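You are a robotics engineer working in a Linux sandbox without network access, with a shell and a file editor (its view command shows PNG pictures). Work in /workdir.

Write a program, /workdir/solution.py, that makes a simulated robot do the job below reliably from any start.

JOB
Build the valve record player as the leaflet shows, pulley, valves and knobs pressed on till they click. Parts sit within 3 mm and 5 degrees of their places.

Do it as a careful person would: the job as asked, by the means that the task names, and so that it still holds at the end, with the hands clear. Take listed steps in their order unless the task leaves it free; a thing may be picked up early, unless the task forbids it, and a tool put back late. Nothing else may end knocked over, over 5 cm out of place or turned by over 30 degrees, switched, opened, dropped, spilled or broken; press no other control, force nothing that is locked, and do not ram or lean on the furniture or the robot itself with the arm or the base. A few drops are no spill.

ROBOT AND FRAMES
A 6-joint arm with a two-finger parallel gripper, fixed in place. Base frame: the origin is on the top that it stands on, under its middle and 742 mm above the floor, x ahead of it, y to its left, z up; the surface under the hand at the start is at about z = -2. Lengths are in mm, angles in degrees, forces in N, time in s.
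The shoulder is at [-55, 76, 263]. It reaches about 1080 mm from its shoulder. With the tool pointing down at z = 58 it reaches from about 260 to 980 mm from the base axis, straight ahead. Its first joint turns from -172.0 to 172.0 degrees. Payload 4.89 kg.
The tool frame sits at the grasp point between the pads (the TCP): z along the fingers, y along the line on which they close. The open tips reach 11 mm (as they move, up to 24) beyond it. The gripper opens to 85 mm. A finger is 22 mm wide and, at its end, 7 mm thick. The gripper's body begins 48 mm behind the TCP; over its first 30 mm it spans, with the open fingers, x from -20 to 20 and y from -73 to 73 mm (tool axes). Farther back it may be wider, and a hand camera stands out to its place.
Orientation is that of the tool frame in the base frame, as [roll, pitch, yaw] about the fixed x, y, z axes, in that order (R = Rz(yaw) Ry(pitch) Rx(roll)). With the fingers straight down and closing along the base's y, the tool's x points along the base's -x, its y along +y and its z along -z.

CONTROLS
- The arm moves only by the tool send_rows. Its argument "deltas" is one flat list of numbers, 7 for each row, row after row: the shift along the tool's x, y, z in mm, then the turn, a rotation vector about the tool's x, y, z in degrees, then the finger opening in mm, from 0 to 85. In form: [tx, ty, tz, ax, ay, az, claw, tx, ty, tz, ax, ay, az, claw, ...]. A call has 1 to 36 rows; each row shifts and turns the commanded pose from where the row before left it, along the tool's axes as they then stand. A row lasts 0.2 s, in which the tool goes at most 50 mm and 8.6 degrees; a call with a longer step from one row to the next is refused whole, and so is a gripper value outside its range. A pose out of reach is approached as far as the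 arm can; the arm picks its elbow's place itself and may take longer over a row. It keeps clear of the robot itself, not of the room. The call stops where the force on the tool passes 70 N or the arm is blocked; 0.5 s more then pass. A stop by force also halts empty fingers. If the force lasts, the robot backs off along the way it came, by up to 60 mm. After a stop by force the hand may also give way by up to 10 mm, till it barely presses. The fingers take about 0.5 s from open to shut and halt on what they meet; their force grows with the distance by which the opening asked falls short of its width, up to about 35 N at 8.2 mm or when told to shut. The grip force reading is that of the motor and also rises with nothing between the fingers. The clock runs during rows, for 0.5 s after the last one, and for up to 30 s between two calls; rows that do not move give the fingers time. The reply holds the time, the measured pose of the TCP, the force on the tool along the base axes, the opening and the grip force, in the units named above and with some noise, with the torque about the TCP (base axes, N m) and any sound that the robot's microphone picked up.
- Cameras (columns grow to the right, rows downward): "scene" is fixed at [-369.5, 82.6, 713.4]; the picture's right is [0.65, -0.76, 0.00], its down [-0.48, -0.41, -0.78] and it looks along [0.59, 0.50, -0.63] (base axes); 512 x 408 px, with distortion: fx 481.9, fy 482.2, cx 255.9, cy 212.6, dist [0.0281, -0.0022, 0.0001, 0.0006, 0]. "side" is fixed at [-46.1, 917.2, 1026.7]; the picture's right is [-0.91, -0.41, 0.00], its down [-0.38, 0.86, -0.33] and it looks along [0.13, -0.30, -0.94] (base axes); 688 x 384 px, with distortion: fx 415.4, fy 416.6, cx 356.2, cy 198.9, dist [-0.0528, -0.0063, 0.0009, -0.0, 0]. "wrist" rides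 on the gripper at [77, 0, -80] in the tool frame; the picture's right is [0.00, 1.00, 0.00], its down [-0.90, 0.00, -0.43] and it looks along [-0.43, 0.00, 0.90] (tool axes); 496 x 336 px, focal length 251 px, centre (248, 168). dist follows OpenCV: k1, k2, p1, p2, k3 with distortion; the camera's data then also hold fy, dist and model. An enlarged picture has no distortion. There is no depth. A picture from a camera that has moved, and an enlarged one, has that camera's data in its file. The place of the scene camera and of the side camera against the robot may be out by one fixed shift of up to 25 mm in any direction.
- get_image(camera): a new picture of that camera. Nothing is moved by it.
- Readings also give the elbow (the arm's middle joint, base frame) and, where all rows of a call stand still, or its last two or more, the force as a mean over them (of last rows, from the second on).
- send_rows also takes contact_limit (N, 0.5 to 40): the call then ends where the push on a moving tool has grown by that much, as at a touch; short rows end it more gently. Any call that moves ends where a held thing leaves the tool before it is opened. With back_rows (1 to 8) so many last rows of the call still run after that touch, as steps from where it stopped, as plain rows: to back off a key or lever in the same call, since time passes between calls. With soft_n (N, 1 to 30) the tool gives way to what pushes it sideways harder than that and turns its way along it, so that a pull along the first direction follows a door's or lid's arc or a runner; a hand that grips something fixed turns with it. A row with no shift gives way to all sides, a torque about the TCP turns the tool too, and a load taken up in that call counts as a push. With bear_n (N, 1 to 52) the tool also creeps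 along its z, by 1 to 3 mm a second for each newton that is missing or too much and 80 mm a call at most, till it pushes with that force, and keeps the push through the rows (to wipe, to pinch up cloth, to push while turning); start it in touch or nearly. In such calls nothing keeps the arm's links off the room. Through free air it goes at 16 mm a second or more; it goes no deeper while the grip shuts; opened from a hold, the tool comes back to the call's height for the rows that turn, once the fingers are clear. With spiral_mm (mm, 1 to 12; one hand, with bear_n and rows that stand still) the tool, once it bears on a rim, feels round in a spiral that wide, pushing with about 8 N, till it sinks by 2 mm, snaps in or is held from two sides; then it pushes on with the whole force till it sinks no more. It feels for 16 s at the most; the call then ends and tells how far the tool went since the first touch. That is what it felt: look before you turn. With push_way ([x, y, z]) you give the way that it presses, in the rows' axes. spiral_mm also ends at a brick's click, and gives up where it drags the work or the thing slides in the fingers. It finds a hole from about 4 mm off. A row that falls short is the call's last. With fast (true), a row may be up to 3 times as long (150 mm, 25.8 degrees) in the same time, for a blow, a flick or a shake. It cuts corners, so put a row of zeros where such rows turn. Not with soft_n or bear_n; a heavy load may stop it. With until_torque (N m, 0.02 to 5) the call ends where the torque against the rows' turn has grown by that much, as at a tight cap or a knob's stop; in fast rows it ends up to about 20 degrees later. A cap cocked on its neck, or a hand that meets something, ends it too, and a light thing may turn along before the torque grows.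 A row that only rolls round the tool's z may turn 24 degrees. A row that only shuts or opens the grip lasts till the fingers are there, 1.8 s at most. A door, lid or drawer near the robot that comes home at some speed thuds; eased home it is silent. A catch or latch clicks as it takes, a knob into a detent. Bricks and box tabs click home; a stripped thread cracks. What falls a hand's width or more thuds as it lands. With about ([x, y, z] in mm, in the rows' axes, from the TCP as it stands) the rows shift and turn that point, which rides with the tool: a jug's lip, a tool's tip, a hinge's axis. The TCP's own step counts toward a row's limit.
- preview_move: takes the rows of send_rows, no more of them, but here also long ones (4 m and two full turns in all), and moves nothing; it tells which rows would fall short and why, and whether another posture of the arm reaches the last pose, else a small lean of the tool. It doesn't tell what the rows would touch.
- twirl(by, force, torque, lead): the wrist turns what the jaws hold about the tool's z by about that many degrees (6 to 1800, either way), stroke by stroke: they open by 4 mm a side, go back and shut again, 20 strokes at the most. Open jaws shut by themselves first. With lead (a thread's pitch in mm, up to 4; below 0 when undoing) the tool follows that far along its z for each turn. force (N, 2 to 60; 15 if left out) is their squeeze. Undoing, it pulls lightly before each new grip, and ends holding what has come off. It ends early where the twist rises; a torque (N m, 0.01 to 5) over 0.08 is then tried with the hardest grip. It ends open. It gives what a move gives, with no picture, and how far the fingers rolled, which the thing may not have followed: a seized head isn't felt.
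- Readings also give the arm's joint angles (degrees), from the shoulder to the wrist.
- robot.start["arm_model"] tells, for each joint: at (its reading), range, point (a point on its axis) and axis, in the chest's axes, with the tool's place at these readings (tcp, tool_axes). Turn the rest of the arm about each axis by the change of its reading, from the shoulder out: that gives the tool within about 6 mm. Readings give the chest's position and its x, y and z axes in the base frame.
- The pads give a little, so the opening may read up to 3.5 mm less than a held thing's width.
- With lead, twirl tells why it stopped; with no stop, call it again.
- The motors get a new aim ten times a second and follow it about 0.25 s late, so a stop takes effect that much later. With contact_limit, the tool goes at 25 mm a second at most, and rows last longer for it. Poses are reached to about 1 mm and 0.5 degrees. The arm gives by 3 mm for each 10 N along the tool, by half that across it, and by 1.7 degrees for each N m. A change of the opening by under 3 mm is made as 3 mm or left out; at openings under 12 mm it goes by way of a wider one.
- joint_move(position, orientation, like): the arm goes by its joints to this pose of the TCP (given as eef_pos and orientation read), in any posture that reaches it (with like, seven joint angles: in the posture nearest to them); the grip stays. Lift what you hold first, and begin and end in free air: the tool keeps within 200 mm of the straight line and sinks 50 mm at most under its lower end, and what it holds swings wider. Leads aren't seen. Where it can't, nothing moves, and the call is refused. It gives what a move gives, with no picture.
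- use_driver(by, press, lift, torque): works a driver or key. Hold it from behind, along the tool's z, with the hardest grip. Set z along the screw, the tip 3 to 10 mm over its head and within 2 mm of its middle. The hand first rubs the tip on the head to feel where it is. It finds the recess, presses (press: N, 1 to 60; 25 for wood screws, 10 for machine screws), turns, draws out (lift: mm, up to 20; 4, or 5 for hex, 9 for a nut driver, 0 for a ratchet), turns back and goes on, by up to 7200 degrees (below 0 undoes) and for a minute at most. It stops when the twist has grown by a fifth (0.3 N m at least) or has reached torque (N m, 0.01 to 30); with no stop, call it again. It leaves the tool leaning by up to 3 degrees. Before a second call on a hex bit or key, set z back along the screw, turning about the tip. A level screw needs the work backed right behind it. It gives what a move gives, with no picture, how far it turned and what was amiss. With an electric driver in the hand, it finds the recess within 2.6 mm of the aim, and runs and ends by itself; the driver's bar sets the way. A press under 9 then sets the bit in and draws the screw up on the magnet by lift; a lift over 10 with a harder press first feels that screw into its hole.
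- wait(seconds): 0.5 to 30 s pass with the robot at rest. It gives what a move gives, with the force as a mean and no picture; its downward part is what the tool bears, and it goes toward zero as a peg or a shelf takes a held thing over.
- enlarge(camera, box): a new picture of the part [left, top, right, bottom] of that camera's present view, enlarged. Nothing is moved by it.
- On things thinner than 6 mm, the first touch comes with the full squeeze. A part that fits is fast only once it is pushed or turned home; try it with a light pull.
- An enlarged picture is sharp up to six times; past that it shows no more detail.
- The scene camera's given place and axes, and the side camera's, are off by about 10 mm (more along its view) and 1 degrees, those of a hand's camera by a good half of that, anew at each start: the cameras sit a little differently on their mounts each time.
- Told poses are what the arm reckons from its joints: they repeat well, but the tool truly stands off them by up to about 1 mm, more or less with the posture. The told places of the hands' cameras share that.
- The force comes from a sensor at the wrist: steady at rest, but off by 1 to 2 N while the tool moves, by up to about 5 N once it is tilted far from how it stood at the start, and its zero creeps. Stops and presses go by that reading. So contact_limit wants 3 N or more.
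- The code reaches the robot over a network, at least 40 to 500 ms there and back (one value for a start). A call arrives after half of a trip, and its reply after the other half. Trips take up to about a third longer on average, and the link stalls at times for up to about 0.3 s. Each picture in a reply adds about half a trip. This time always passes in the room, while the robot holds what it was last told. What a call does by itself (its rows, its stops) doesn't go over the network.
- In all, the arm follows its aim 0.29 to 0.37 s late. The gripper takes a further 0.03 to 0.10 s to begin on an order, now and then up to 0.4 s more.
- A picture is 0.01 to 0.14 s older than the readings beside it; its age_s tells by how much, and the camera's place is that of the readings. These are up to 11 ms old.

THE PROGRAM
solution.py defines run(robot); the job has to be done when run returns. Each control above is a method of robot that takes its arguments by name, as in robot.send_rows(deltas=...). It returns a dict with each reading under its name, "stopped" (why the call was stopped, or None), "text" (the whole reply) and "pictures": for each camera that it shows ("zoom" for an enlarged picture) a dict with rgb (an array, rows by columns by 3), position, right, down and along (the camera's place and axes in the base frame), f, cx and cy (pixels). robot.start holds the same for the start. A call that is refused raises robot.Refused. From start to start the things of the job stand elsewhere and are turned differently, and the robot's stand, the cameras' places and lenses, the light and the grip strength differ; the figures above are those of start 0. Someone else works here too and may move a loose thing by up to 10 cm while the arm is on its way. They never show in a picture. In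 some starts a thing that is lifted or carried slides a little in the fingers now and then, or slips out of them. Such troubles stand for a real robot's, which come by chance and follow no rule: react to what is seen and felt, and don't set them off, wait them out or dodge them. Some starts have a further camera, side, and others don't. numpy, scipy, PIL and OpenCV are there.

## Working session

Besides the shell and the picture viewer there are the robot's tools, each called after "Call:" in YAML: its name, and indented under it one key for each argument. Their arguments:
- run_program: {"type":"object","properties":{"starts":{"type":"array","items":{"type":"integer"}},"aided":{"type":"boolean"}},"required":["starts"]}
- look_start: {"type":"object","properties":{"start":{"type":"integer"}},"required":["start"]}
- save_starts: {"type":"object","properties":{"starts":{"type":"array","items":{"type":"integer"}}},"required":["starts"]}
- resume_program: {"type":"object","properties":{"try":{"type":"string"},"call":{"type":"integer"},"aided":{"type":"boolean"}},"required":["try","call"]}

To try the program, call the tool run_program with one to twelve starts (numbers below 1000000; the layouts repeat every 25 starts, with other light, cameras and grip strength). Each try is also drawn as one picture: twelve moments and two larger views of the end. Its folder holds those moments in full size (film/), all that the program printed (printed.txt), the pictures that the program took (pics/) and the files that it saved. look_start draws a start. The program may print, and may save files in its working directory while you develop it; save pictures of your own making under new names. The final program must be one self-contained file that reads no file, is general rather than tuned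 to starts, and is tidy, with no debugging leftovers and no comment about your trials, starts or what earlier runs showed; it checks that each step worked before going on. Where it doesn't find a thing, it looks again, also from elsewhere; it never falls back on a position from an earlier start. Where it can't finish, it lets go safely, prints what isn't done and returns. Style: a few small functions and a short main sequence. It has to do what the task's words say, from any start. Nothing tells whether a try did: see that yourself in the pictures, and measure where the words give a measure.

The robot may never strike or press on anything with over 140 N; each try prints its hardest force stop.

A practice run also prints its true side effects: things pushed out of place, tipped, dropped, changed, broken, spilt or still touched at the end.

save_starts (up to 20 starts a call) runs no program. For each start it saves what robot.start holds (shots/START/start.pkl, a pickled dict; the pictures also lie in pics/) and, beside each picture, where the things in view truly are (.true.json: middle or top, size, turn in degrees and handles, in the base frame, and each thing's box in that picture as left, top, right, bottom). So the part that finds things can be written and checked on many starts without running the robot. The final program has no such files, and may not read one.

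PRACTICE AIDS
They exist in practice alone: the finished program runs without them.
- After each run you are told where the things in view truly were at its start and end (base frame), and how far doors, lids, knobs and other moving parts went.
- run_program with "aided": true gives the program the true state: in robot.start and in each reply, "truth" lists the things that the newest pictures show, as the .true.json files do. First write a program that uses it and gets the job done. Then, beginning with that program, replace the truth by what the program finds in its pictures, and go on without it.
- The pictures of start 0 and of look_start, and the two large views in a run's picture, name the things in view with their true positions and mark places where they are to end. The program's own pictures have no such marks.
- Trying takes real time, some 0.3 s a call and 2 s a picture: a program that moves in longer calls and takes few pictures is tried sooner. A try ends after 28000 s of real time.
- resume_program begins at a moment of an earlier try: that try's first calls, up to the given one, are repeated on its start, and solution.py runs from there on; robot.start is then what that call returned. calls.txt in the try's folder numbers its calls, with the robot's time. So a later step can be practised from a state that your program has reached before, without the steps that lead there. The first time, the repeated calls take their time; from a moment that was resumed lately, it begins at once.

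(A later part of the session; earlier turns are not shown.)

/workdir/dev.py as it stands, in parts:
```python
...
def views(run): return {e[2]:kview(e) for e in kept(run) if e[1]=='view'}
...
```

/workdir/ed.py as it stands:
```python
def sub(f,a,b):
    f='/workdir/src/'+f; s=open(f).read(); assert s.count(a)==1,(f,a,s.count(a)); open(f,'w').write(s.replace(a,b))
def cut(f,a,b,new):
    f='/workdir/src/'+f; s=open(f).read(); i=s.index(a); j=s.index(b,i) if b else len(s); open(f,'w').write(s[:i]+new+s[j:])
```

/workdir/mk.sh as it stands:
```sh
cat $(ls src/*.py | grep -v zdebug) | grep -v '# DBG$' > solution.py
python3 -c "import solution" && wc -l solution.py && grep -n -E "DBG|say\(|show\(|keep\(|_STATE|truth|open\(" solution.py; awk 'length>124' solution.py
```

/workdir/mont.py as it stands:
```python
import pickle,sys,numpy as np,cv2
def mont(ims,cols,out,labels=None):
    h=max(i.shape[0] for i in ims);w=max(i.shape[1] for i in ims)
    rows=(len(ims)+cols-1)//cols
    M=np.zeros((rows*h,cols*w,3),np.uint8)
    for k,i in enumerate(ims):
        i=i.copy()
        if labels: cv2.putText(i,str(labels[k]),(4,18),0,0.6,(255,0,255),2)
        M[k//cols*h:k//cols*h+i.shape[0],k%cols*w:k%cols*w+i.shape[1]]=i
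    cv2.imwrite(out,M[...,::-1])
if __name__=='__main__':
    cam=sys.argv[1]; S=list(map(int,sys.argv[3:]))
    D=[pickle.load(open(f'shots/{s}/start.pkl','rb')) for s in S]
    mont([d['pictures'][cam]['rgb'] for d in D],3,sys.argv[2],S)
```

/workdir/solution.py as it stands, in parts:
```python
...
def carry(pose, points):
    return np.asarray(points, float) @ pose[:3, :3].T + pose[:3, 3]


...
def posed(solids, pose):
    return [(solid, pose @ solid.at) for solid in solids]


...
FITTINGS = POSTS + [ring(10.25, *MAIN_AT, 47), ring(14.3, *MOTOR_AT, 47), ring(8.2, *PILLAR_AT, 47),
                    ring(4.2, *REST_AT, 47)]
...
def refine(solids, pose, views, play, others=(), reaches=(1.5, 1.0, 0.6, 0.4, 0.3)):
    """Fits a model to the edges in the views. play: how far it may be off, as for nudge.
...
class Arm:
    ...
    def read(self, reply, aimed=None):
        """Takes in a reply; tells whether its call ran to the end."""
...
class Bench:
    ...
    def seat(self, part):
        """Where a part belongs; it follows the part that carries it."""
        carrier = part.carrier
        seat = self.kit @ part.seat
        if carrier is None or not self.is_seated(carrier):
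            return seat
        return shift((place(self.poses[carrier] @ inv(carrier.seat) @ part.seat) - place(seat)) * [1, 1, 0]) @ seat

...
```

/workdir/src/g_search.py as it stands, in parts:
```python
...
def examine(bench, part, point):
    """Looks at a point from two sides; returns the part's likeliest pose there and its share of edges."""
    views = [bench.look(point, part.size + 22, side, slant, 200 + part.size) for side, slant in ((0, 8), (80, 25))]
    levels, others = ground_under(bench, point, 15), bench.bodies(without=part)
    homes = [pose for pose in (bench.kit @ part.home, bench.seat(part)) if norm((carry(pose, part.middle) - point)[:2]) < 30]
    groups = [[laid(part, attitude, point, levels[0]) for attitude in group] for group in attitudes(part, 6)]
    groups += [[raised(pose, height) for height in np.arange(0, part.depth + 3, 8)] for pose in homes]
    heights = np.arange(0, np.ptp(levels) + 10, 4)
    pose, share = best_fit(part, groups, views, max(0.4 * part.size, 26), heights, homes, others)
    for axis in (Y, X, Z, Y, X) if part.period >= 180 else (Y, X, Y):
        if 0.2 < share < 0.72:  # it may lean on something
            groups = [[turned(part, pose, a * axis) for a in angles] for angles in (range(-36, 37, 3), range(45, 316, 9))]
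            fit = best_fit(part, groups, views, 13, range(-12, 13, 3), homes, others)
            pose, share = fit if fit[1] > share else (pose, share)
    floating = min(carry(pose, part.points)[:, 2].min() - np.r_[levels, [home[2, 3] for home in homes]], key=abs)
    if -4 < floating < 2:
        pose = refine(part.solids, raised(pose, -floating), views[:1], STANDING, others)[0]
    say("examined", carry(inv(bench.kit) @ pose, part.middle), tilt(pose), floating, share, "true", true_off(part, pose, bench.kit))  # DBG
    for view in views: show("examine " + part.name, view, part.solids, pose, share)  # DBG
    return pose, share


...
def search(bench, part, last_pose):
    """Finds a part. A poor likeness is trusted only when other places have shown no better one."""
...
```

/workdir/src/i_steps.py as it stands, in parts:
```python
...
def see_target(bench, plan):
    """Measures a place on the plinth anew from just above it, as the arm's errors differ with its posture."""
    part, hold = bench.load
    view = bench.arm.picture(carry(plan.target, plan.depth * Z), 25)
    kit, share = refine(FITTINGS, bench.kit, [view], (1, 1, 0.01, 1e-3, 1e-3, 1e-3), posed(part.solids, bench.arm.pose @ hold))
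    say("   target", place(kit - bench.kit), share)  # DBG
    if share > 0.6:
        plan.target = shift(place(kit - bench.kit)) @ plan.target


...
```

View /workdir/v/a.png

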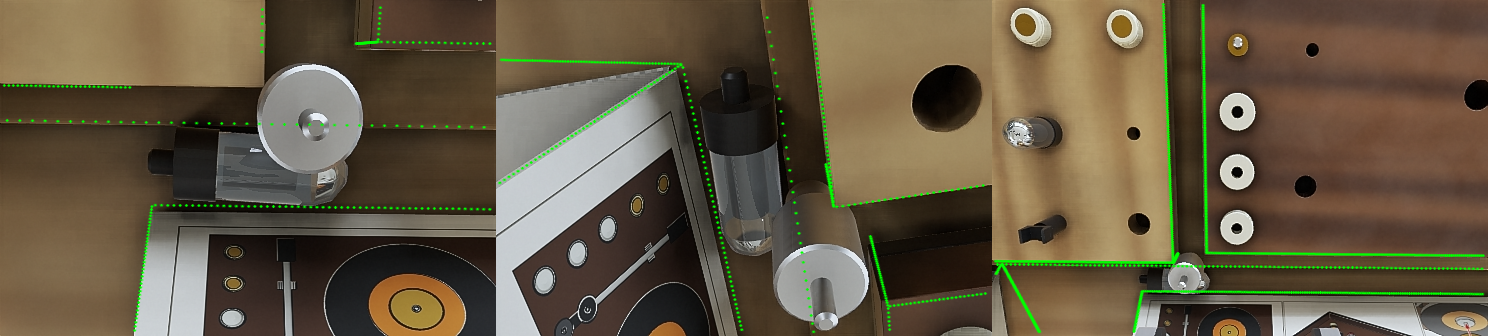

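```bash
cd /workdir && cat > t.py <<'E'
import glob,re,collections
c=collections.defaultdict(collections.Counter)
for f in sorted(glob.glob('runs/03[26]_*/log.txt')+glob.glob('runs/027_*/log.txt')):
    if 'is built' not in open(f.replace('log.txt','printed.txt')).read(): continue
    L=[re.sub(' +',' ',l).strip() for l in open(f)]; name=None; last={}
    for l in L:
        if ' STEP ' in l: name=l.split('STEP ')[1]
        m=re.search(r'(off|examined) \[.*true \(.*\) tilt (\d+)',l)
        if m and name: last[name]=int(m[2])
    for k,v in last.items(): c[k][v]+=1
for k in c: print(k,dict(c[k]))
E
python3 t.py; cat > t.py <<'E'
from ed import *
sub('g_search.py','''    homes = [pose for pose in (bench.kit @ part.home, bench.seat(part)) if norm((carry(pose, part.middle) - point)[:2]) < 30]
''','''    homes = [pose for pose in (bench.kit @ part.home, bench.seat(part))
             if norm((carry(pose, part.middle) - point)[:2]) < 30]
''')
sub('i_steps.py','''    kit, share = refine(FITTINGS, bench.kit, [view], (1, 1, 0.01, 1e-3, 1e-3, 1e-3), posed(part.solids, bench.arm.pose @ hold))
''','''    held = posed(part.solids, bench.arm.pose @ hold)
    kit, share = refine(FITTINGS, bench.kit, [view], (1, 1, 0.01, 1e-3, 1e-3, 1e-3), held)
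''')
E
python3 t.py; sh mk.sh | grep -v in_the_open; python3 - <<'E'
import ast,re
s=open('/workdir/solution.py').read(); t=ast.parse(s)
names=[n.name for n in ast.walk(t) if isinstance(n,(ast.FunctionDef,ast.ClassDef))]+[a.asname or a.name for n in t.body if isinstance(n,(ast.Import,ast.ImportFrom)) for a in n.names]+[x.id for n in t.body if isinstance(n,ast.Assign) for g in n.targets for x in ast.walk(g) if isinstance(x,ast.Name)]
print('unused',[n for n in names if len(re.findall(r'\b'+n+r'\b',s))<2])
import builtins
bound=set(names)|set(dir(builtins))|{x.id for x in ast.walk(t) if isinstance(x,ast.Name) and isinstance(x.ctx,ast.Store)}|{x.arg for x in ast.walk(t) if isinstance(x,ast.arg)}|{x.name for x in ast.walk(t) if isinstance(x,ast.ExceptHandler)}
print('unbound',{x.id for x in ast.walk(t) if isinstance(x,ast.Name)}-bound)
E
cp solution.py old/final_040.py
```

```text
drive motor {0: 24, 1: 4, 2: 1}
main bearing {0: 29}
motor pulley {0: 29}
spindle hub {0: 29}
idler wheel {0: 28, 180: 1}
platter {0: 29}
radio valve {0: 15, 2: 2, 1: 10, 3: 1, 5: 1}
control knob {0: 29}
arm rest {0: 29}
arm pillar {0: 29}
tone arm {0: 29}
counterweight {0: 29}
record {0: 28, 180: 1}
record weight {0: 29}
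1494 solution.py
unused ['run']
unbound set()
```

```bash
cd /workdir && cat > t.py <<'E'
from dev import *
ims=[]
for name in 'idler wheel','record':
    for f in sorted(glob.glob('runs/03[26]_*/log.txt')+glob.glob('runs/027_*/log.txt')):
        L=[re.sub(' +',' ',l).strip() for l in open(f)]; got={}
        for a,b in zip(L,L[1:]):
            m=re.search(r'view (\d+) '+name+r' 0\.[4-9]',a); t=re.search(r'off .* tilt (\d+)',b)
            if m and t: got[int(t[1])]=int(m[1])
            m=re.search(r'view (\d+) examine '+name+r' 0\.[4-9]',b); t=re.search(r'examined .* tilt (\d+)',a)
            if m and t: got[int(t[1])]=int(m[1])
        if 180 in got:
            V=views(f[5:-8]); print(f,got); ims+=[cv2.resize(V[got[k]].rgb.astype(np.uint8),(372,252)) for k in (0,180)]; break
cv2.imwrite('v/a.png',np.hstack(ims)[...,::-1])
E
python3 t.py
```

```text
runs/036_start9/log.txt {0: 68, 122: 74, 180: 76}
runs/027_start41/log.txt {168: 117, 175: 120, 180: 122}Traceback (most recent call last):
  File "/workdir/t.py", line 12, in <module>
    V=views(f[5:-8]); print(f,got); ims+=[cv2.resize(V[got[k]].rgb.astype(np.uint8),(372,252)) for k in (0,180)]; break
                                                       ~~~^^^
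KeyError: 0
```

View /workdir/v/a.png

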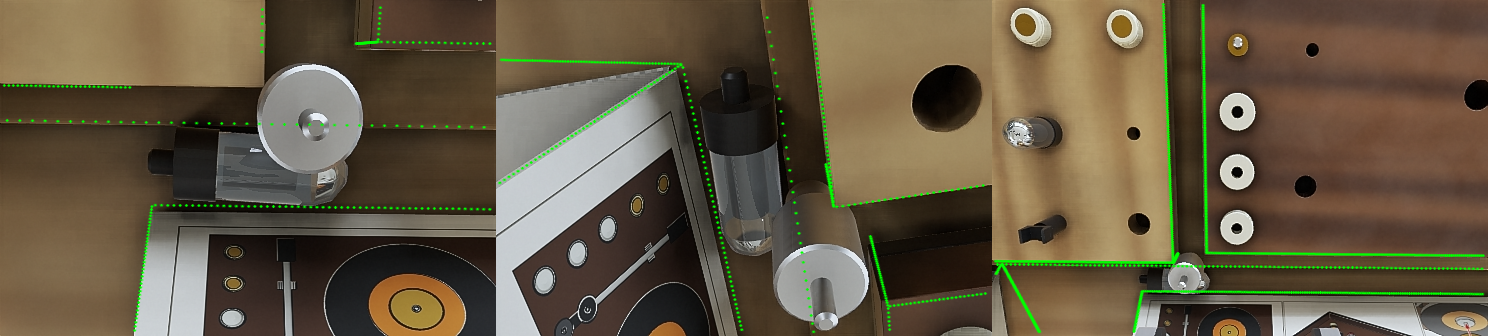

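```bash
cd /workdir && cat > t.py <<'E'
from dev import *
A,B,C=views('036_start9'),views('027_start41'),views('036_start18')
ims=[cv2.resize(v.rgb.astype(np.uint8),(372,252)) for v in ([v for v in C.values() if v.label=='idler wheel'][-1],A[76],C[86],B[122])]
cv2.imwrite('v/a.png',np.hstack(ims)[...,::-1])
E
python3 t.py
```

```text
(no output)
```

View /workdir/v/a.png

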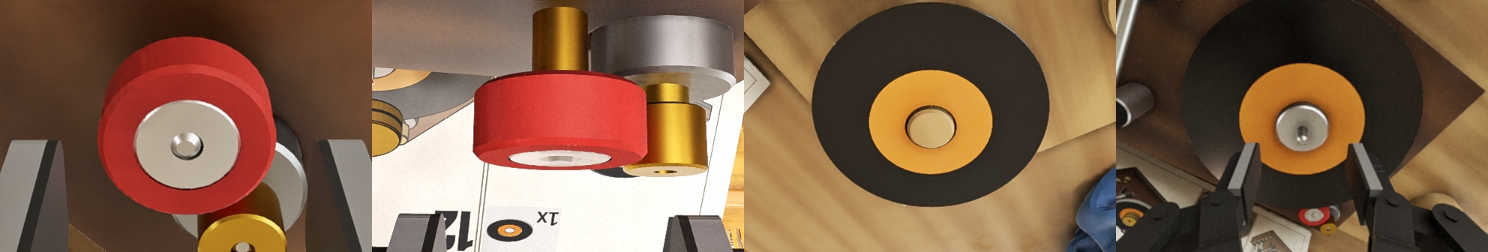

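Call:
run_program:
  starts: [212,213,214,215,216,217,218,219,220,221,222,223]

```text
start 212: the program ran to its end; ended at 2926 s after 1880 calls; force stops 1, the hardest at 70 N; side effects: none; picture: runs/040_start212/film.png
truly, at the start (base frame, mm): main bearing middle [-1.0, 491.0, 22.0], turned -141.0 degrees; spindle hub middle [85.0, 519.0, 32.0], turned 84.0 degrees; drive motor middle [54.0, 366.0, 60.0], turned -84.0 degrees; vinyl single middle [223.0, 954.0, 48.0], turned -84.0 degrees; idler wheel middle [116.0, 438.0, 41.0], turned -84.0 degrees; arm pillar middle [325.0, 462.0, 49.0], turned -84.0 degrees; platter middle [36.0, 933.0, 34.0], turned -84.0 degrees; record weight middle [201.0, 317.0, 45.0], turned -84.0 degrees; tone arm middle [33.0, 645.0, 29.0], turned 6.0 degrees; arm rest middle [332.0, 397.0, 50.0], turned -84.0 degrees; counterweight middle [340.0, 333.0, 42.0], turned -84.0 degrees; motor pulley middle [61.0, 301.0, 41.0], turned -84.0 degrees; radio valve middle [255.0, 454.0, 58.0], turned -84.0 degrees; radio valve middle [263.0, 390.0, 58.0], turned -84.0 degrees; radio valve middle [270.0, 325.0, 58.0], turned -84.0 degrees; control knob middle [186.0, 446.0, 43.0], turned -84.0 degrees
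truly, at the end (base frame, mm): main bearing middle [195.0, 705.0, 40.0], turned -150.0 degrees; spindle hub middle [195.0, 705.0, 65.0], turned 174.0 degrees; drive motor middle [271.0, 802.0, 48.0], turned -60.0 degrees; vinyl single middle [195.0, 705.0, 77.0], turned -78.0 degrees; idler wheel middle [265.0, 778.0, 67.0], turned -39.0 degrees; arm pillar middle [275.0, 591.0, 61.0], turned -24.0 degrees; platter middle [196.0, 705.0, 74.0], turned -173.0 degrees; record weight middle [196.0, 705.0, 88.0], turned -83.0 degrees; tone arm middle [216.0, 584.0, 87.0], turned -84.0 degrees; arm rest middle [181.0, 580.0, 61.0], turned -85.0 degrees; counterweight middle [307.0, 594.0, 90.0], turned -152.0 degrees; motor pulley middle [271.0, 802.0, 67.0], turned -47.0 degrees; radio valve middle [313.0, 543.0, 80.0], turned -84.0 degrees; radio valve middle [271.0, 538.0, 80.0], turned -83.0 degrees; radio valve middle [229.0, 533.0, 80.0], turned -83.0 degrees; control knob middle [185.0, 528.0, 58.0], turned -86.0 degrees
Setback with the drive motor: the drive motor has been moved.
Setback with the counterweight: the counterweight lies where the hand cannot take it.
Setback with the counterweight: the counterweight has been moved.
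Setback with the counterweight: the counterweight has been moved.
The record player is built.

start 213: the program ran to its end; ended at 1163 s after 1008 calls; force stops 0; side effects: none; picture: runs/040_start213/film.png
truly, at the start (base frame, mm): main bearing middle [404.0, 296.0, 10.0], turned -150.0 degrees; spindle hub middle [482.0, 254.0, 43.0], turned -37.0 degrees; drive motor middle [361.0, 170.0, 60.0], turned -138.0 degrees; vinyl single middle [937.0, 377.0, 48.0], turned -138.0 degrees; idler wheel middle [456.0, 162.0, 41.0], turned -138.0 degrees; arm pillar middle [598.0, 6.0, 49.0], turned -138.0 degrees; platter middle [810.0, 516.0, 34.0], turned -138.0 degrees; record weight middle [407.0, 22.0, 45.0], turned -138.0 degrees; tone arm middle [575.0, 351.0, 29.0], turned -48.0 degrees; arm rest middle [550.0, -38.0, 50.0], turned -138.0 degrees; counterweight middle [502.0, -81.0, 42.0], turned -138.0 degrees; motor pulley middle [313.0, 126.0, 41.0], turned -138.0 degrees; radio valve middle [551.0, 58.0, 58.0], turned -138.0 degrees; radio valve middle [503.0, 14.0, 58.0], turned -138.0 degrees; radio valve middle [455.0, -30.0, 58.0], turned -138.0 degrees; control knob middle [504.0, 110.0, 43.0], turned -138.0 degrees
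truly, at the end (base frame, mm): main bearing middle [718.0, 253.0, 40.0], turned 177.0 degrees; spindle hub middle [718.0, 253.0, 65.0], turned -85.0 degrees; drive motor middle [842.0, 249.0, 48.0], turned -108.0 degrees; vinyl single middle [718.0, 253.0, 77.0], turned -129.0 degrees; idler wheel middle [819.0, 240.0, 67.0], turned -93.0 degrees; arm pillar middle [673.0, 121.0, 61.0], turned -78.0 degrees; platter middle [719.0, 253.0, 74.0], turned -138.0 degrees; record weight middle [718.0, 253.0, 88.0], turned -138.0 degrees; tone arm middle [632.0, 165.0, 87.0], turned -138.0 degrees; arm rest middle [609.0, 192.0, 61.0], turned -138.0 degrees; counterweight middle [694.0, 98.0, 90.0], turned -138.0 degrees; motor pulley middle [842.0, 249.0, 67.0], turned -107.0 degrees; radio valve middle [656.0, 64.0, 80.0], turned -137.0 degrees; radio valve middle [627.0, 95.0, 80.0], turned -137.0 degrees; radio valve middle [599.0, 126.0, 80.0], turned -137.0 degrees; control knob middle [569.0, 158.0, 58.0], turned -137.0 degrees
Setback with the spindle hub: the spindle hub has been moved.
The record player is built.

start 214: the program ran to its end; ended at 1244 s after 971 calls; force stops 0; side effects: none; picture: runs/040_start214/film.png
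truly, at the start (base frame, mm): main bearing middle [23.0, 387.0, 13.0], turned -177.0 degrees; spindle hub middle [156.0, 307.0, 45.0], turned -86.0 degrees; drive motor middle [82.0, 367.0, 60.0], turned -86.0 degrees; vinyl single middle [277.0, 947.0, 48.0], turned -86.0 degrees; idler wheel middle [147.0, 437.0, 41.0], turned -86.0 degrees; arm pillar middle [357.0, 451.0, 49.0], turned -86.0 degrees; platter middle [90.0, 934.0, 34.0], turned -86.0 degrees; record weight middle [226.0, 312.0, 45.0], turned -86.0 degrees; tone arm middle [73.0, 648.0, 29.0], turned 4.0 degrees; arm rest middle [361.0, 386.0, 50.0], turned -86.0 degrees; counterweight middle [366.0, 322.0, 42.0], turned -86.0 degrees; motor pulley middle [86.0, 303.0, 41.0], turned -86.0 degrees; radio valve middle [287.0, 447.0, 58.0], turned -86.0 degrees; radio valve middle [291.0, 382.0, 58.0], turned -86.0 degrees; radio valve middle [296.0, 317.0, 58.0], turned -86.0 degrees; control knob middle [217.0, 442.0, 43.0], turned -86.0 degrees
truly, at the end (base frame, mm): spindle hub middle [239.0, 699.0, 65.0], turned -86.0 degrees; drive motor middle [319.0, 793.0, 48.0], turned -51.0 degrees; vinyl single middle [239.0, 699.0, 77.0], turned -80.0 degrees; idler wheel middle [311.0, 769.0, 67.0], turned -41.0 degrees; arm pillar middle [313.0, 581.0, 61.0], turned -26.0 degrees; platter middle [239.0, 700.0, 74.0], turned -161.0 degrees; record weight middle [239.0, 699.0, 88.0], turned -86.0 degrees; tone arm middle [253.0, 577.0, 87.0], turned -86.0 degrees; arm rest middle [218.0, 576.0, 61.0], turned -86.0 degrees; counterweight middle [344.0, 584.0, 90.0], turned -86.0 degrees; motor pulley middle [319.0, 793.0, 67.0], turned -56.0 degrees; radio valve middle [348.0, 532.0, 80.0],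 turned -86.0 degrees; radio valve middle [306.0, 529.0, 80.0], turned -86.0 degrees; radio valve middle [264.0, 526.0, 80.0], turned -75.0 degrees; control knob middle [220.0, 523.0, 58.0], turned -86.0 degrees; control knob middle [177.0, 521.0, 58.0], turned -86.0 degrees
Setback with the main bearing: the hand was stopped, or lost what it held.
Setback with the main bearing: the hand was stopped, or lost what it held.
The record player is built.

start 215: the program ran to its end; ended at 1323 s after 1431 calls; force stops 0; side effects: none; picture: runs/040_start215/film.png
truly, at the start (base frame, mm): main bearing middle [97.0, 443.0, 22.0], turned -67.0 degrees; spindle hub middle [22.0, 420.0, 34.0], turned 9.0 degrees; drive motor middle [72.0, 310.0, 60.0], turned -94.0 degrees; vinyl single middle [349.0, 856.0, 48.0], turned -94.0 degrees; idler wheel middle [147.0, 370.0, 41.0], turned -94.0 degrees; arm pillar middle [356.0, 354.0, 49.0], turned -94.0 degrees; platter middle [161.0, 870.0, 34.0], turned -94.0 degrees; record weight middle [206.0, 235.0, 45.0], turned -94.0 degrees; tone arm middle [103.0, 589.0, 29.0], turned -4.0 degrees; arm rest middle [351.0, 289.0, 50.0], turned -94.0 degrees; counterweight middle [346.0, 224.0, 42.0], turned -94.0 degrees; motor pulley middle [67.0, 246.0, 41.0], turned -94.0 degrees; radio valve middle [286.0, 359.0, 58.0], turned -94.0 degrees; radio valve middle [281.0, 294.0, 58.0], turned -94.0 degrees; radio valve middle [276.0, 229.0, 58.0], turned -94.0 degrees; control knob middle [216.0, 364.0, 43.0], turned -94.0 degrees
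truly, at the end (base frame, mm): main bearing middle [274.0, 616.0, 40.0], turned -72.0 degrees; spindle hub middle [274.0, 616.0, 65.0], turned 5.0 degrees; drive motor middle [367.0, 697.0, 48.0], turned -82.0 degrees; vinyl single middle [274.0, 616.0, 77.0], turned -91.0 degrees; idler wheel middle [356.0, 675.0, 67.0], turned -64.0 degrees; arm pillar middle [331.0, 489.0, 61.0], turned -139.0 degrees; platter middle [274.0, 616.0, 74.0], turned -94.0 degrees; record weight middle [273.0, 616.0, 88.0], turned -94.0 degrees; tone arm middle [272.0, 494.0, 87.0], turned -94.0 degrees; arm rest middle [237.0, 497.0, 61.0], turned -94.0 degrees; counterweight middle [363.0, 487.0, 90.0], turned -94.0 degrees; motor pulley middle [367.0, 697.0, 67.0], turned -50.0 degrees; radio valve middle [359.0, 435.0, 80.0], turned -94.0 degrees; radio valve middle [317.0, 438.0, 80.0], turned -94.0 degrees; radio valve middle [275.0, 441.0, 80.0], turned -94.0 degrees; control knob middle [231.0, 445.0, 58.0], turned -94.0 degrees
Setback with the drive motor: the drive motor has been moved.
Setback with the motor pulley: the hand was stopped, or lost what it held.
The record player is built.

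start 216: the program ran to its end; ended at 1535 s after 1023 calls; force stops 0; side effects: none; picture: runs/040_start216/film.png
truly, at the start (base frame, mm): main bearing middle [49.0, 512.0, 13.0], turned 27.0 degrees; spindle hub middle [20.0, 443.0, 23.0], turned 32.0 degrees; drive motor middle [87.0, 360.0, 60.0], turned -97.0 degrees; vinyl single middle [386.0, 893.0, 48.0], turned -97.0 degrees; idler wheel middle [165.0, 416.0, 41.0], turned -97.0 degrees; arm pillar middle [373.0, 391.0, 49.0], turned -97.0 degrees; platter middle [200.0, 916.0, 34.0], turned -97.0 degrees; record weight middle [219.0, 279.0, 45.0], turned -97.0 degrees; tone arm middle [130.0, 637.0, 29.0], turned -7.0 degrees; arm rest middle [365.0, 327.0, 50.0], turned -97.0 degrees; counterweight middle [358.0, 262.0, 42.0], turned -97.0 degrees; motor pulley middle [80.0, 295.0, 41.0], turned -97.0 degrees; radio valve middle [304.0, 400.0, 58.0], turned -97.0 degrees; radio valve middle [296.0, 335.0, 58.0], turned -97.0 degrees; radio valve middle [288.0, 271.0, 58.0], turned -97.0 degrees; control knob middle [234.0, 408.0, 43.0], turned -97.0 degrees
truly, at the end (base frame, mm): main bearing middle [302.0, 657.0, 40.0], turned 20.0 degrees; spindle hub middle [302.0, 657.0, 65.0], turned 22.0 degrees; drive motor middle [398.0, 735.0, 48.0], turned -67.0 degrees; vinyl single middle [302.0, 657.0, 77.0], turned -94.0 degrees; idler wheel middle [387.0, 713.0, 67.0], turned -40.0 degrees; arm pillar middle [355.0, 528.0, 61.0], turned -37.0 degrees; platter middle [302.0, 657.0, 74.0], turned -142.0 degrees; record weight middle [302.0, 657.0, 88.0], turned -97.0 degrees; tone arm middle [295.0, 534.0, 87.0], turned -97.0 degrees; arm rest middle [260.0,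 539.0, 61.0], turned -97.0 degrees; counterweight middle [386.0, 524.0, 90.0], turned -97.0 degrees; motor pulley middle [398.0, 735.0, 67.0], turned -82.0 degrees; radio valve middle [379.0, 473.0, 80.0], turned -97.0 degrees; radio valve middle [338.0, 478.0, 80.0], turned -97.0 degrees; radio valve middle [296.0, 483.0, 80.0], turned -97.0 degrees; control knob middle [252.0, 488.0, 58.0], turned -98.0 degrees
The record player is built.

start 217: the program ran to its end; ended at 1046 s after 856 calls; force stops 0; side effects: none; picture: runs/040_start217/film.png
truly, at the start (base frame, mm): main bearing middle [16.0, 380.0, 13.0], turned 133.0 degrees; spindle hub middle [155.0, 309.0, 45.0], turned -83.0 degrees; drive motor middle [78.0, 366.0, 60.0], turned -83.0 degrees; vinyl single middle [244.0, 954.0, 48.0], turned -83.0 degrees; idler wheel middle [140.0, 438.0, 41.0], turned -83.0 degrees; arm pillar middle [399.0, 539.0, 11.0], turned -170.0 degrees; platter middle [57.0, 932.0, 34.0], turned -83.0 degrees; record weight middle [225.0, 318.0, 45.0], turned -83.0 degrees; tone arm middle [55.0, 645.0, 29.0], turned 7.0 degrees; arm rest middle [356.0, 399.0, 50.0], turned -83.0 degrees; counterweight middle [364.0, 334.0, 42.0], turned -83.0 degrees; motor pulley middle [86.0, 301.0, 41.0], turned -83.0 degrees; radio valve middle [279.0, 455.0, 58.0], turned -83.0 degrees; radio valve middle [286.0, 390.0, 58.0], turned -83.0 degrees; radio valve middle [294.0, 326.0, 58.0], turned -83.0 degrees; control knob middle [209.0, 447.0, 43.0], turned -83.0 degrees
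truly, at the end (base frame, mm): main bearing middle [217.0, 705.0, 40.0], turned 124.0 degrees; spindle hub middle [217.0, 705.0, 65.0], turned -83.0 degrees; drive motor middle [292.0, 803.0, 48.0], turned -53.0 degrees; vinyl single middle [217.0, 705.0, 77.0], turned -77.0 degrees; idler wheel middle [287.0, 779.0, 67.0], turned -38.0 degrees; arm pillar middle [298.0, 591.0, 61.0], turned -12.0 degrees; platter middle [218.0, 705.0, 74.0], turned -158.0 degrees; record weight middle [218.0, 704.0, 88.0], turned -83.0 degrees; tone arm middle [239.0, 584.0, 87.0], turned -83.0 degrees; arm rest middle [203.0, 580.0, 61.0], turned -83.0 degrees; counterweight middle [330.0, 595.0, 90.0], turned -83.0 degrees; motor pulley middle [292.0, 803.0, 67.0], turned -53.0 degrees; radio valve middle [335.0, 543.0, 80.0], turned -83.0 degrees; radio valve middle [293.0, 539.0, 80.0], turned -83.0 degrees; radio valve middle [252.0, 534.0, 80.0], turned -83.0 degrees; control knob middle [208.0, 528.0, 58.0], turned -83.0 degrees
The record player is built.

start 218: the program ran to its end; ended at 983 s after 964 calls; force stops 0; side effects: none; picture: runs/040_start218/film.png
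truly, at the start (base frame, mm): main bearing middle [23.0, 512.0, 13.0], turned -140.0 degrees; spindle hub middle [103.0, 486.0, 43.0], turned -103.0 degrees; drive motor middle [83.0, 349.0, 60.0], turned -91.0 degrees; vinyl single middle [327.0, 909.0, 48.0], turned -91.0 degrees; idler wheel middle [154.0, 412.0, 41.0], turned -91.0 degrees; arm pillar middle [364.0, 409.0, 49.0], turned -91.0 degrees; platter middle [139.0, 913.0, 34.0], turned -91.0 degrees; record weight middle [222.0, 281.0, 45.0], turned -91.0 degrees; tone arm middle [98.0, 628.0, 29.0], turned -1.0 degrees; arm rest middle [363.0, 344.0, 50.0], turned -91.0 degrees; counterweight middle [362.0, 279.0, 42.0], turned -91.0 degrees; motor pulley middle [82.0, 284.0, 41.0], turned -91.0 degrees; radio valve middle [294.0, 410.0, 58.0], turned -91.0 degrees; radio valve middle [293.0, 345.0, 58.0], turned -91.0 degrees; radio valve middle [292.0, 280.0, 58.0], turned -91.0 degrees; control knob middle [224.0, 411.0, 43.0], turned -91.0 degrees
truly, at the end (base frame, mm): main bearing middle [267.0, 666.0, 40.0], turned -140.0 degrees; spindle hub middle [266.0, 666.0, 65.0], turned -105.0 degrees; drive motor middle [355.0, 752.0, 48.0], turned -57.0 degrees; vinyl single middle [267.0, 666.0, 77.0], turned -86.0 degrees; idler wheel middle [346.0, 729.0, 67.0], turned -55.0 degrees; arm pillar middle [332.0, 542.0, 61.0], turned -31.0 degrees; platter middle [267.0, 666.0, 74.0], turned -106.0 degrees; record weight middle [266.0, 666.0, 88.0], turned -91.0 degrees; tone arm middle [272.0, 543.0, 87.0], turned -91.0 degrees; arm rest middle [237.0, 544.0, 61.0], turned -91.0 degrees; counterweight middle [364.0, 541.0, 90.0], turned -91.0 degrees; motor pulley middle [355.0, 752.0,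 67.0], turned -60.0 degrees; radio valve middle [362.0, 490.0, 80.0], turned -91.0 degrees; radio valve middle [320.0, 490.0, 80.0], turned -91.0 degrees; radio valve middle [278.0, 491.0, 80.0], turned -91.0 degrees; control knob middle [234.0, 492.0, 58.0], turned -91.0 degrees
The record player is built.

start 219: the program ran to its end; ended at 1040 s after 831 calls; force stops 0; side effects: none; picture: runs/040_start219/film.png
truly, at the start (base frame, mm): main bearing middle [383.0, 261.0, 10.0], turned 35.0 degrees; spindle hub middle [357.0, 62.0, 45.0], turned -139.0 degrees; drive motor middle [360.0, 157.0, 60.0], turned -139.0 degrees; vinyl single middle [941.0, 350.0, 48.0], turned -139.0 degrees; idler wheel middle [455.0, 147.0, 41.0], turned -139.0 degrees; arm pillar middle [592.0, -12.0, 49.0], turned -139.0 degrees; platter middle [818.0, 492.0, 34.0], turned -139.0 degrees; record weight middle [403.0, 9.0, 45.0], turned -139.0 degrees; tone arm middle [578.0, 333.0, 29.0], turned -49.0 degrees; arm rest middle [543.0, -55.0, 50.0], turned -139.0 degrees; counterweight middle [494.0, -97.0, 42.0], turned -139.0 degrees; motor pulley middle [311.0, 115.0, 41.0], turned -139.0 degrees; radio valve middle [547.0, 41.0, 58.0], turned -139.0 degrees; radio valve middle [498.0, -2.0, 58.0], turned -139.0 degrees; radio valve middle [448.0, -44.0, 58.0], turned -139.0 degrees; control knob middle [501.0, 94.0, 43.0], turned -139.0 degrees
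truly, at the end (base frame, mm): main bearing middle [719.0, 231.0, 40.0], turned 27.0 degrees; spindle hub middle [719.0, 231.0, 65.0], turned -139.0 degrees; drive motor middle [842.0, 225.0, 48.0], turned -109.0 degrees; vinyl single middle [719.0, 231.0, 77.0], turned -130.0 degrees; idler wheel middle [819.0, 216.0, 67.0], turned -94.0 degrees; arm pillar middle [671.0, 102.0, 61.0], turned 175.0 degrees; platter middle [719.0, 231.0, 74.0], turned -139.0 degrees; record weight middle [718.0, 231.0, 88.0], turned -139.0 degrees; tone arm middle [632.0, 148.0, 87.0], turned -140.0 degrees; arm rest middle [609.0, 173.0, 61.0], turned -138.0 degrees; counterweight middle [691.0, 78.0, 90.0], turned -139.0 degrees; motor pulley middle [842.0, 225.0, 67.0], turned -109.0 degrees; radio valve middle [652.0, 44.0, 80.0], turned -139.0 degrees; radio valve middle [624.0, 76.0, 80.0], turned -139.0 degrees; radio valve middle [597.0, 107.0, 80.0], turned -140.0 degrees; control knob middle [568.0, 141.0, 58.0], turned -139.0 degrees
The record player is built.

start 220: the program ran to its end; ended at 1637 s after 1175 calls; force stops 0; side effects: none; picture: runs/040_start220/film.png
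truly, at the start (base frame, mm): main bearing middle [326.0, 431.0, 13.0], turned 115.0 degrees; spindle hub middle [232.0, 311.0, 34.0], turned 26.0 degrees; drive motor middle [280.0, 253.0, 60.0], turned -133.0 degrees; vinyl single middle [837.0, 506.0, 48.0], turned -133.0 degrees; idler wheel middle [375.0, 253.0, 41.0], turned -133.0 degrees; arm pillar middle [583.0, 110.0, 41.0], turned -137.0 degrees; platter middle [699.0, 634.0, 34.0], turned -133.0 degrees; record weight middle [338.0, 110.0, 45.0], turned -133.0 degrees; tone arm middle [478.0, 451.0, 29.0], turned -43.0 degrees; arm rest middle [484.0, 62.0, 50.0], turned -133.0 degrees; counterweight middle [440.0, 14.0, 42.0], turned -133.0 degrees; motor pulley middle [235.0, 206.0, 41.0], turned -133.0 degrees; radio valve middle [478.0, 157.0, 58.0], turned -133.0 degrees; radio valve middle [433.0, 110.0, 58.0], turned -133.0 degrees; radio valve middle [389.0, 62.0, 58.0], turned -133.0 degrees; control knob middle [426.0, 205.0, 43.0], turned -133.0 degrees
truly, at the end (base frame, mm): main bearing middle [629.0, 366.0, 40.0], turned -167.0 degrees; spindle hub middle [629.0, 366.0, 65.0], turned 28.0 degrees; drive motor middle [753.0, 371.0, 48.0], turned -97.0 degrees; vinyl single middle [629.0, 365.0, 77.0], turned -130.0 degrees; idler wheel middle [730.0, 360.0, 67.0], turned -94.0 degrees; arm pillar middle [595.0, 231.0, 61.0], turned -180.0 degrees; platter middle [629.0, 366.0, 74.0], turned -133.0 degrees; record weight middle [628.0, 366.0, 88.0], turned -133.0 degrees; tone arm middle [551.0, 272.0, 87.0], turned -133.0 degrees; arm rest middle [525.0, 295.0, 61.0], turned -133.0 degrees; counterweight middle [619.0, 210.0, 90.0], turned -133.0 degrees; motor pulley middle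 [753.0, 371.0, 67.0], turned -132.0 degrees; radio valve middle [582.0, 171.0, 80.0], turned -133.0 degrees; radio valve middle [551.0, 200.0, 80.0], turned -133.0 degrees; radio valve middle [520.0, 229.0, 80.0], turned -133.0 degrees; control knob middle [488.0, 259.0, 58.0], turned -133.0 degrees
Setback with the main bearing: the hand was stopped, or lost what it held.
The record player is built.

start 221: the program ran to its end; ended at 2256 s after 1516 calls; force stops 0; side effects: none; picture: runs/040_start221/film.png
truly, at the start (base frame, mm): main bearing middle [-14.0, 545.0, 13.0], turned -86.0 degrees; spindle hub middle [95.0, 530.0, 32.0], turned 107.0 degrees; drive motor middle [71.0, 387.0, 60.0], turned -84.0 degrees; vinyl single middle [242.0, 974.0, 48.0], turned -84.0 degrees; idler wheel middle [133.0, 460.0, 41.0], turned -84.0 degrees; arm pillar middle [394.0, 579.0, 11.0], turned 6.0 degrees; platter middle [55.0, 954.0, 34.0], turned -84.0 degrees; record weight middle [217.0, 338.0, 45.0], turned -84.0 degrees; tone arm middle [50.0, 667.0, 29.0], turned 6.0 degrees; arm rest middle [349.0, 418.0, 50.0], turned -84.0 degrees; counterweight middle [356.0, 353.0, 42.0], turned -84.0 degrees; motor pulley middle [78.0, 323.0, 41.0], turned -84.0 degrees; radio valve middle [272.0, 475.0, 58.0], turned -84.0 degrees; radio valve middle [279.0, 410.0, 58.0], turned -84.0 degrees; radio valve middle [286.0, 346.0, 58.0], turned -84.0 degrees; control knob middle [203.0, 467.0, 43.0], turned -84.0 degrees
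truly, at the end (base frame, mm): main bearing middle [212.0, 727.0, 40.0], turned -98.0 degrees; spindle hub middle [212.0, 727.0, 65.0], turned 16.0 degrees; drive motor middle [288.0, 825.0, 48.0], turned -52.0 degrees; vinyl single middle [242.0, 975.0, 48.0], turned -84.0 degrees; idler wheel middle [282.0, 801.0, 67.0], turned -38.0 degrees; arm pillar middle [292.0, 614.0, 61.0], turned -20.0 degrees; platter middle [212.0, 727.0, 74.0], turned -159.0 degrees; record weight middle [217.0, 338.0, 45.0], turned -84.0 degrees; tone arm middle [50.0, 667.0, 29.0], turned 6.0 degrees; arm rest middle [198.0, 603.0, 62.0], turned -72.0 degrees; counterweight middle [356.0, 354.0, 42.0], turned -84.0 degrees; motor pulley middle [288.0, 825.0, 67.0], turned -53.0 degrees; radio valve middle [329.0, 566.0, 80.0], turned -84.0 degrees; radio valve middle [288.0, 561.0, 80.0], turned -83.0 degrees; radio valve middle [246.0, 556.0, 80.0], turned -84.0 degrees; control knob middle [202.0, 551.0, 58.0], turned -84.0 degrees
Setback with the main bearing: the main bearing has been moved.
Stopped: the arm pillar will not go home. Not done: arm pillar, tone arm, counterweight, record, record weight.

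start 222: the program ran to its end; ended at 1287 s after 1073 calls; force stops 0; side effects: none; picture: runs/040_start222/film.png
truly, at the start (base frame, mm): main bearing middle [91.0, 462.0, 22.0], turned -105.0 degrees; spindle hub middle [171.0, 276.0, 45.0], turned -94.0 degrees; drive motor middle [105.0, 345.0, 60.0], turned -94.0 degrees; vinyl single middle [373.0, 895.0, 48.0], turned -94.0 degrees; idler wheel middle [179.0, 406.0, 41.0], turned -94.0 degrees; arm pillar middle [388.0, 393.0, 49.0], turned -94.0 degrees; platter middle [185.0, 906.0, 34.0], turned -94.0 degrees; record weight middle [241.0, 272.0, 45.0], turned -94.0 degrees; tone arm middle [132.0, 624.0, 29.0], turned -4.0 degrees; arm rest middle [384.0, 328.0, 50.0], turned -94.0 degrees; counterweight middle [380.0, 263.0, 42.0], turned -94.0 degrees; motor pulley middle [101.0, 280.0, 41.0], turned -94.0 degrees; radio valve middle [318.0, 397.0, 58.0], turned -94.0 degrees; radio valve middle [314.0, 332.0, 58.0], turned -94.0 degrees; radio valve middle [310.0, 268.0, 58.0], turned -94.0 degrees; control knob middle [248.0, 402.0, 43.0], turned -94.0 degrees
truly, at the end (base frame, mm): main bearing middle [302.0, 654.0, 40.0], turned -47.0 degrees; spindle hub middle [302.0, 654.0, 65.0], turned -138.0 degrees; drive motor middle [393.0, 737.0, 48.0], turned -55.0 degrees; vinyl single middle [302.0, 654.0, 77.0], turned -88.0 degrees; idler wheel middle [384.0, 715.0, 67.0], turned -49.0 degrees; arm pillar middle [361.0, 528.0, 61.0], turned -34.0 degrees; platter middle [302.0, 654.0, 74.0], turned -109.0 degrees; record weight middle [301.0, 653.0, 88.0], turned -93.0 degrees; tone arm middle [301.0, 531.0, 87.0], turned -93.0 degrees; arm rest middle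 [267.0, 534.0, 61.0], turned -94.0 degrees; counterweight middle [393.0, 526.0, 90.0], turned -93.0 degrees; motor pulley middle [393.0, 737.0, 67.0], turned -64.0 degrees; radio valve middle [390.0, 474.0, 80.0], turned -93.0 degrees; radio valve middle [348.0, 477.0, 80.0], turned -93.0 degrees; radio valve middle [306.0, 480.0, 80.0], turned -93.0 degrees; control knob middle [262.0, 482.0, 58.0], turned -90.0 degrees
Setback with the main bearing: the hand was stopped, or lost what it held.
The record player is built.

start 223: the program ran to its end; ended at 1007 s after 804 calls; force stops 0; side effects: none; picture: runs/040_start223/film.png
truly, at the start (base frame, mm): main bearing middle [378.0, 221.0, 13.0], turned -91.0 degrees; spindle hub middle [373.0, 46.0, 45.0], turned -139.0 degrees; drive motor middle [376.0, 141.0, 60.0], turned -139.0 degrees; vinyl single middle [956.0, 336.0, 48.0], turned -139.0 degrees; idler wheel middle [471.0, 131.0, 41.0], turned -139.0 degrees; arm pillar middle [609.0, -27.0, 49.0], turned -139.0 degrees; platter middle [833.0, 478.0, 34.0], turned -139.0 degrees; record weight middle [419.0, -7.0, 45.0], turned -139.0 degrees; tone arm middle [594.0, 318.0, 29.0], turned -49.0 degrees; arm rest middle [560.0, -70.0, 50.0], turned -139.0 degrees; counterweight middle [511.0, -113.0, 42.0], turned -139.0 degrees; motor pulley middle [327.0, 98.0, 41.0], turned -139.0 degrees; radio valve middle [563.0, 25.0, 58.0], turned -139.0 degrees; radio valve middle [514.0, -17.0, 58.0], turned -139.0 degrees; radio valve middle [465.0, -60.0, 58.0], turned -139.0 degrees; control knob middle [517.0, 78.0, 43.0], turned -139.0 degrees
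truly, at the end (base frame, mm): main bearing middle [734.0, 217.0, 40.0], turned -95.0 degrees; spindle hub middle [734.0, 217.0, 65.0], turned -139.0 degrees; drive motor middle [858.0, 210.0, 48.0], turned -109.0 degrees; vinyl single middle [735.0, 217.0, 77.0], turned -130.0 degrees; idler wheel middle [835.0, 201.0, 67.0], turned -94.0 degrees; arm pillar middle [687.0, 86.0, 61.0], turned -79.0 degrees; platter middle [735.0, 217.0, 74.0], turned -139.0 degrees; record weight middle [734.0, 217.0, 88.0], turned -139.0 degrees; tone arm middle [647.0, 131.0, 87.0], turned -138.0 degrees; arm rest middle [624.0, 158.0, 61.0], turned -139.0 degrees; counterweight middle [708.0, 63.0, 90.0], turned -139.0 degrees; motor pulley middle [858.0, 210.0, 67.0], turned -110.0 degrees; radio valve middle [668.0, 29.0, 80.0], turned -139.0 degrees; radio valve middle [641.0, 61.0, 80.0], turned -139.0 degrees; radio valve middle [613.0, 92.0, 80.0], turned -139.0 degrees; control knob middle [584.0, 125.0, 58.0], turned -139.0 degrees
The record player is built.
```

```bash
cd /workdir && ls && wc -l src/*.py && cat runs/040_start221/printed.txt | head -60 && cat runs/040_start221/calls.txt | wc -l
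```

```text
__pycache__
dev.py
dg.sh
ed.py
ends.py
exa.py
exp
ih.py
lg.py
mk.sh
mont.py
mp.py
mq.py
off.py
old
ov.py
pics
res.py
runs
sh.py
shots
solution.py
src
start0
t.out
t.py
t1.out
t2.out
tex.py
tr.py
tune.py
v
vl.sh
  187 src/a_geom.py
   32 src/a_zdebug.py
  102 src/b_kit.py
  136 src/c_vision.py
   31 src/d_kitfind.py
  183 src/e_hand.py
  139 src/f_bench.py
  184 src/g_search.py
  154 src/h_plan.py
  166 src/i_steps.py
  133 src/j_record.py
  112 src/z_main.py
 1559 total
Setback with the main bearing: the main bearing has been moved.
Stopped: the arm pillar will not go home. Not done: arm pillar, tone arm, counterweight, record, record weight.
1516
```

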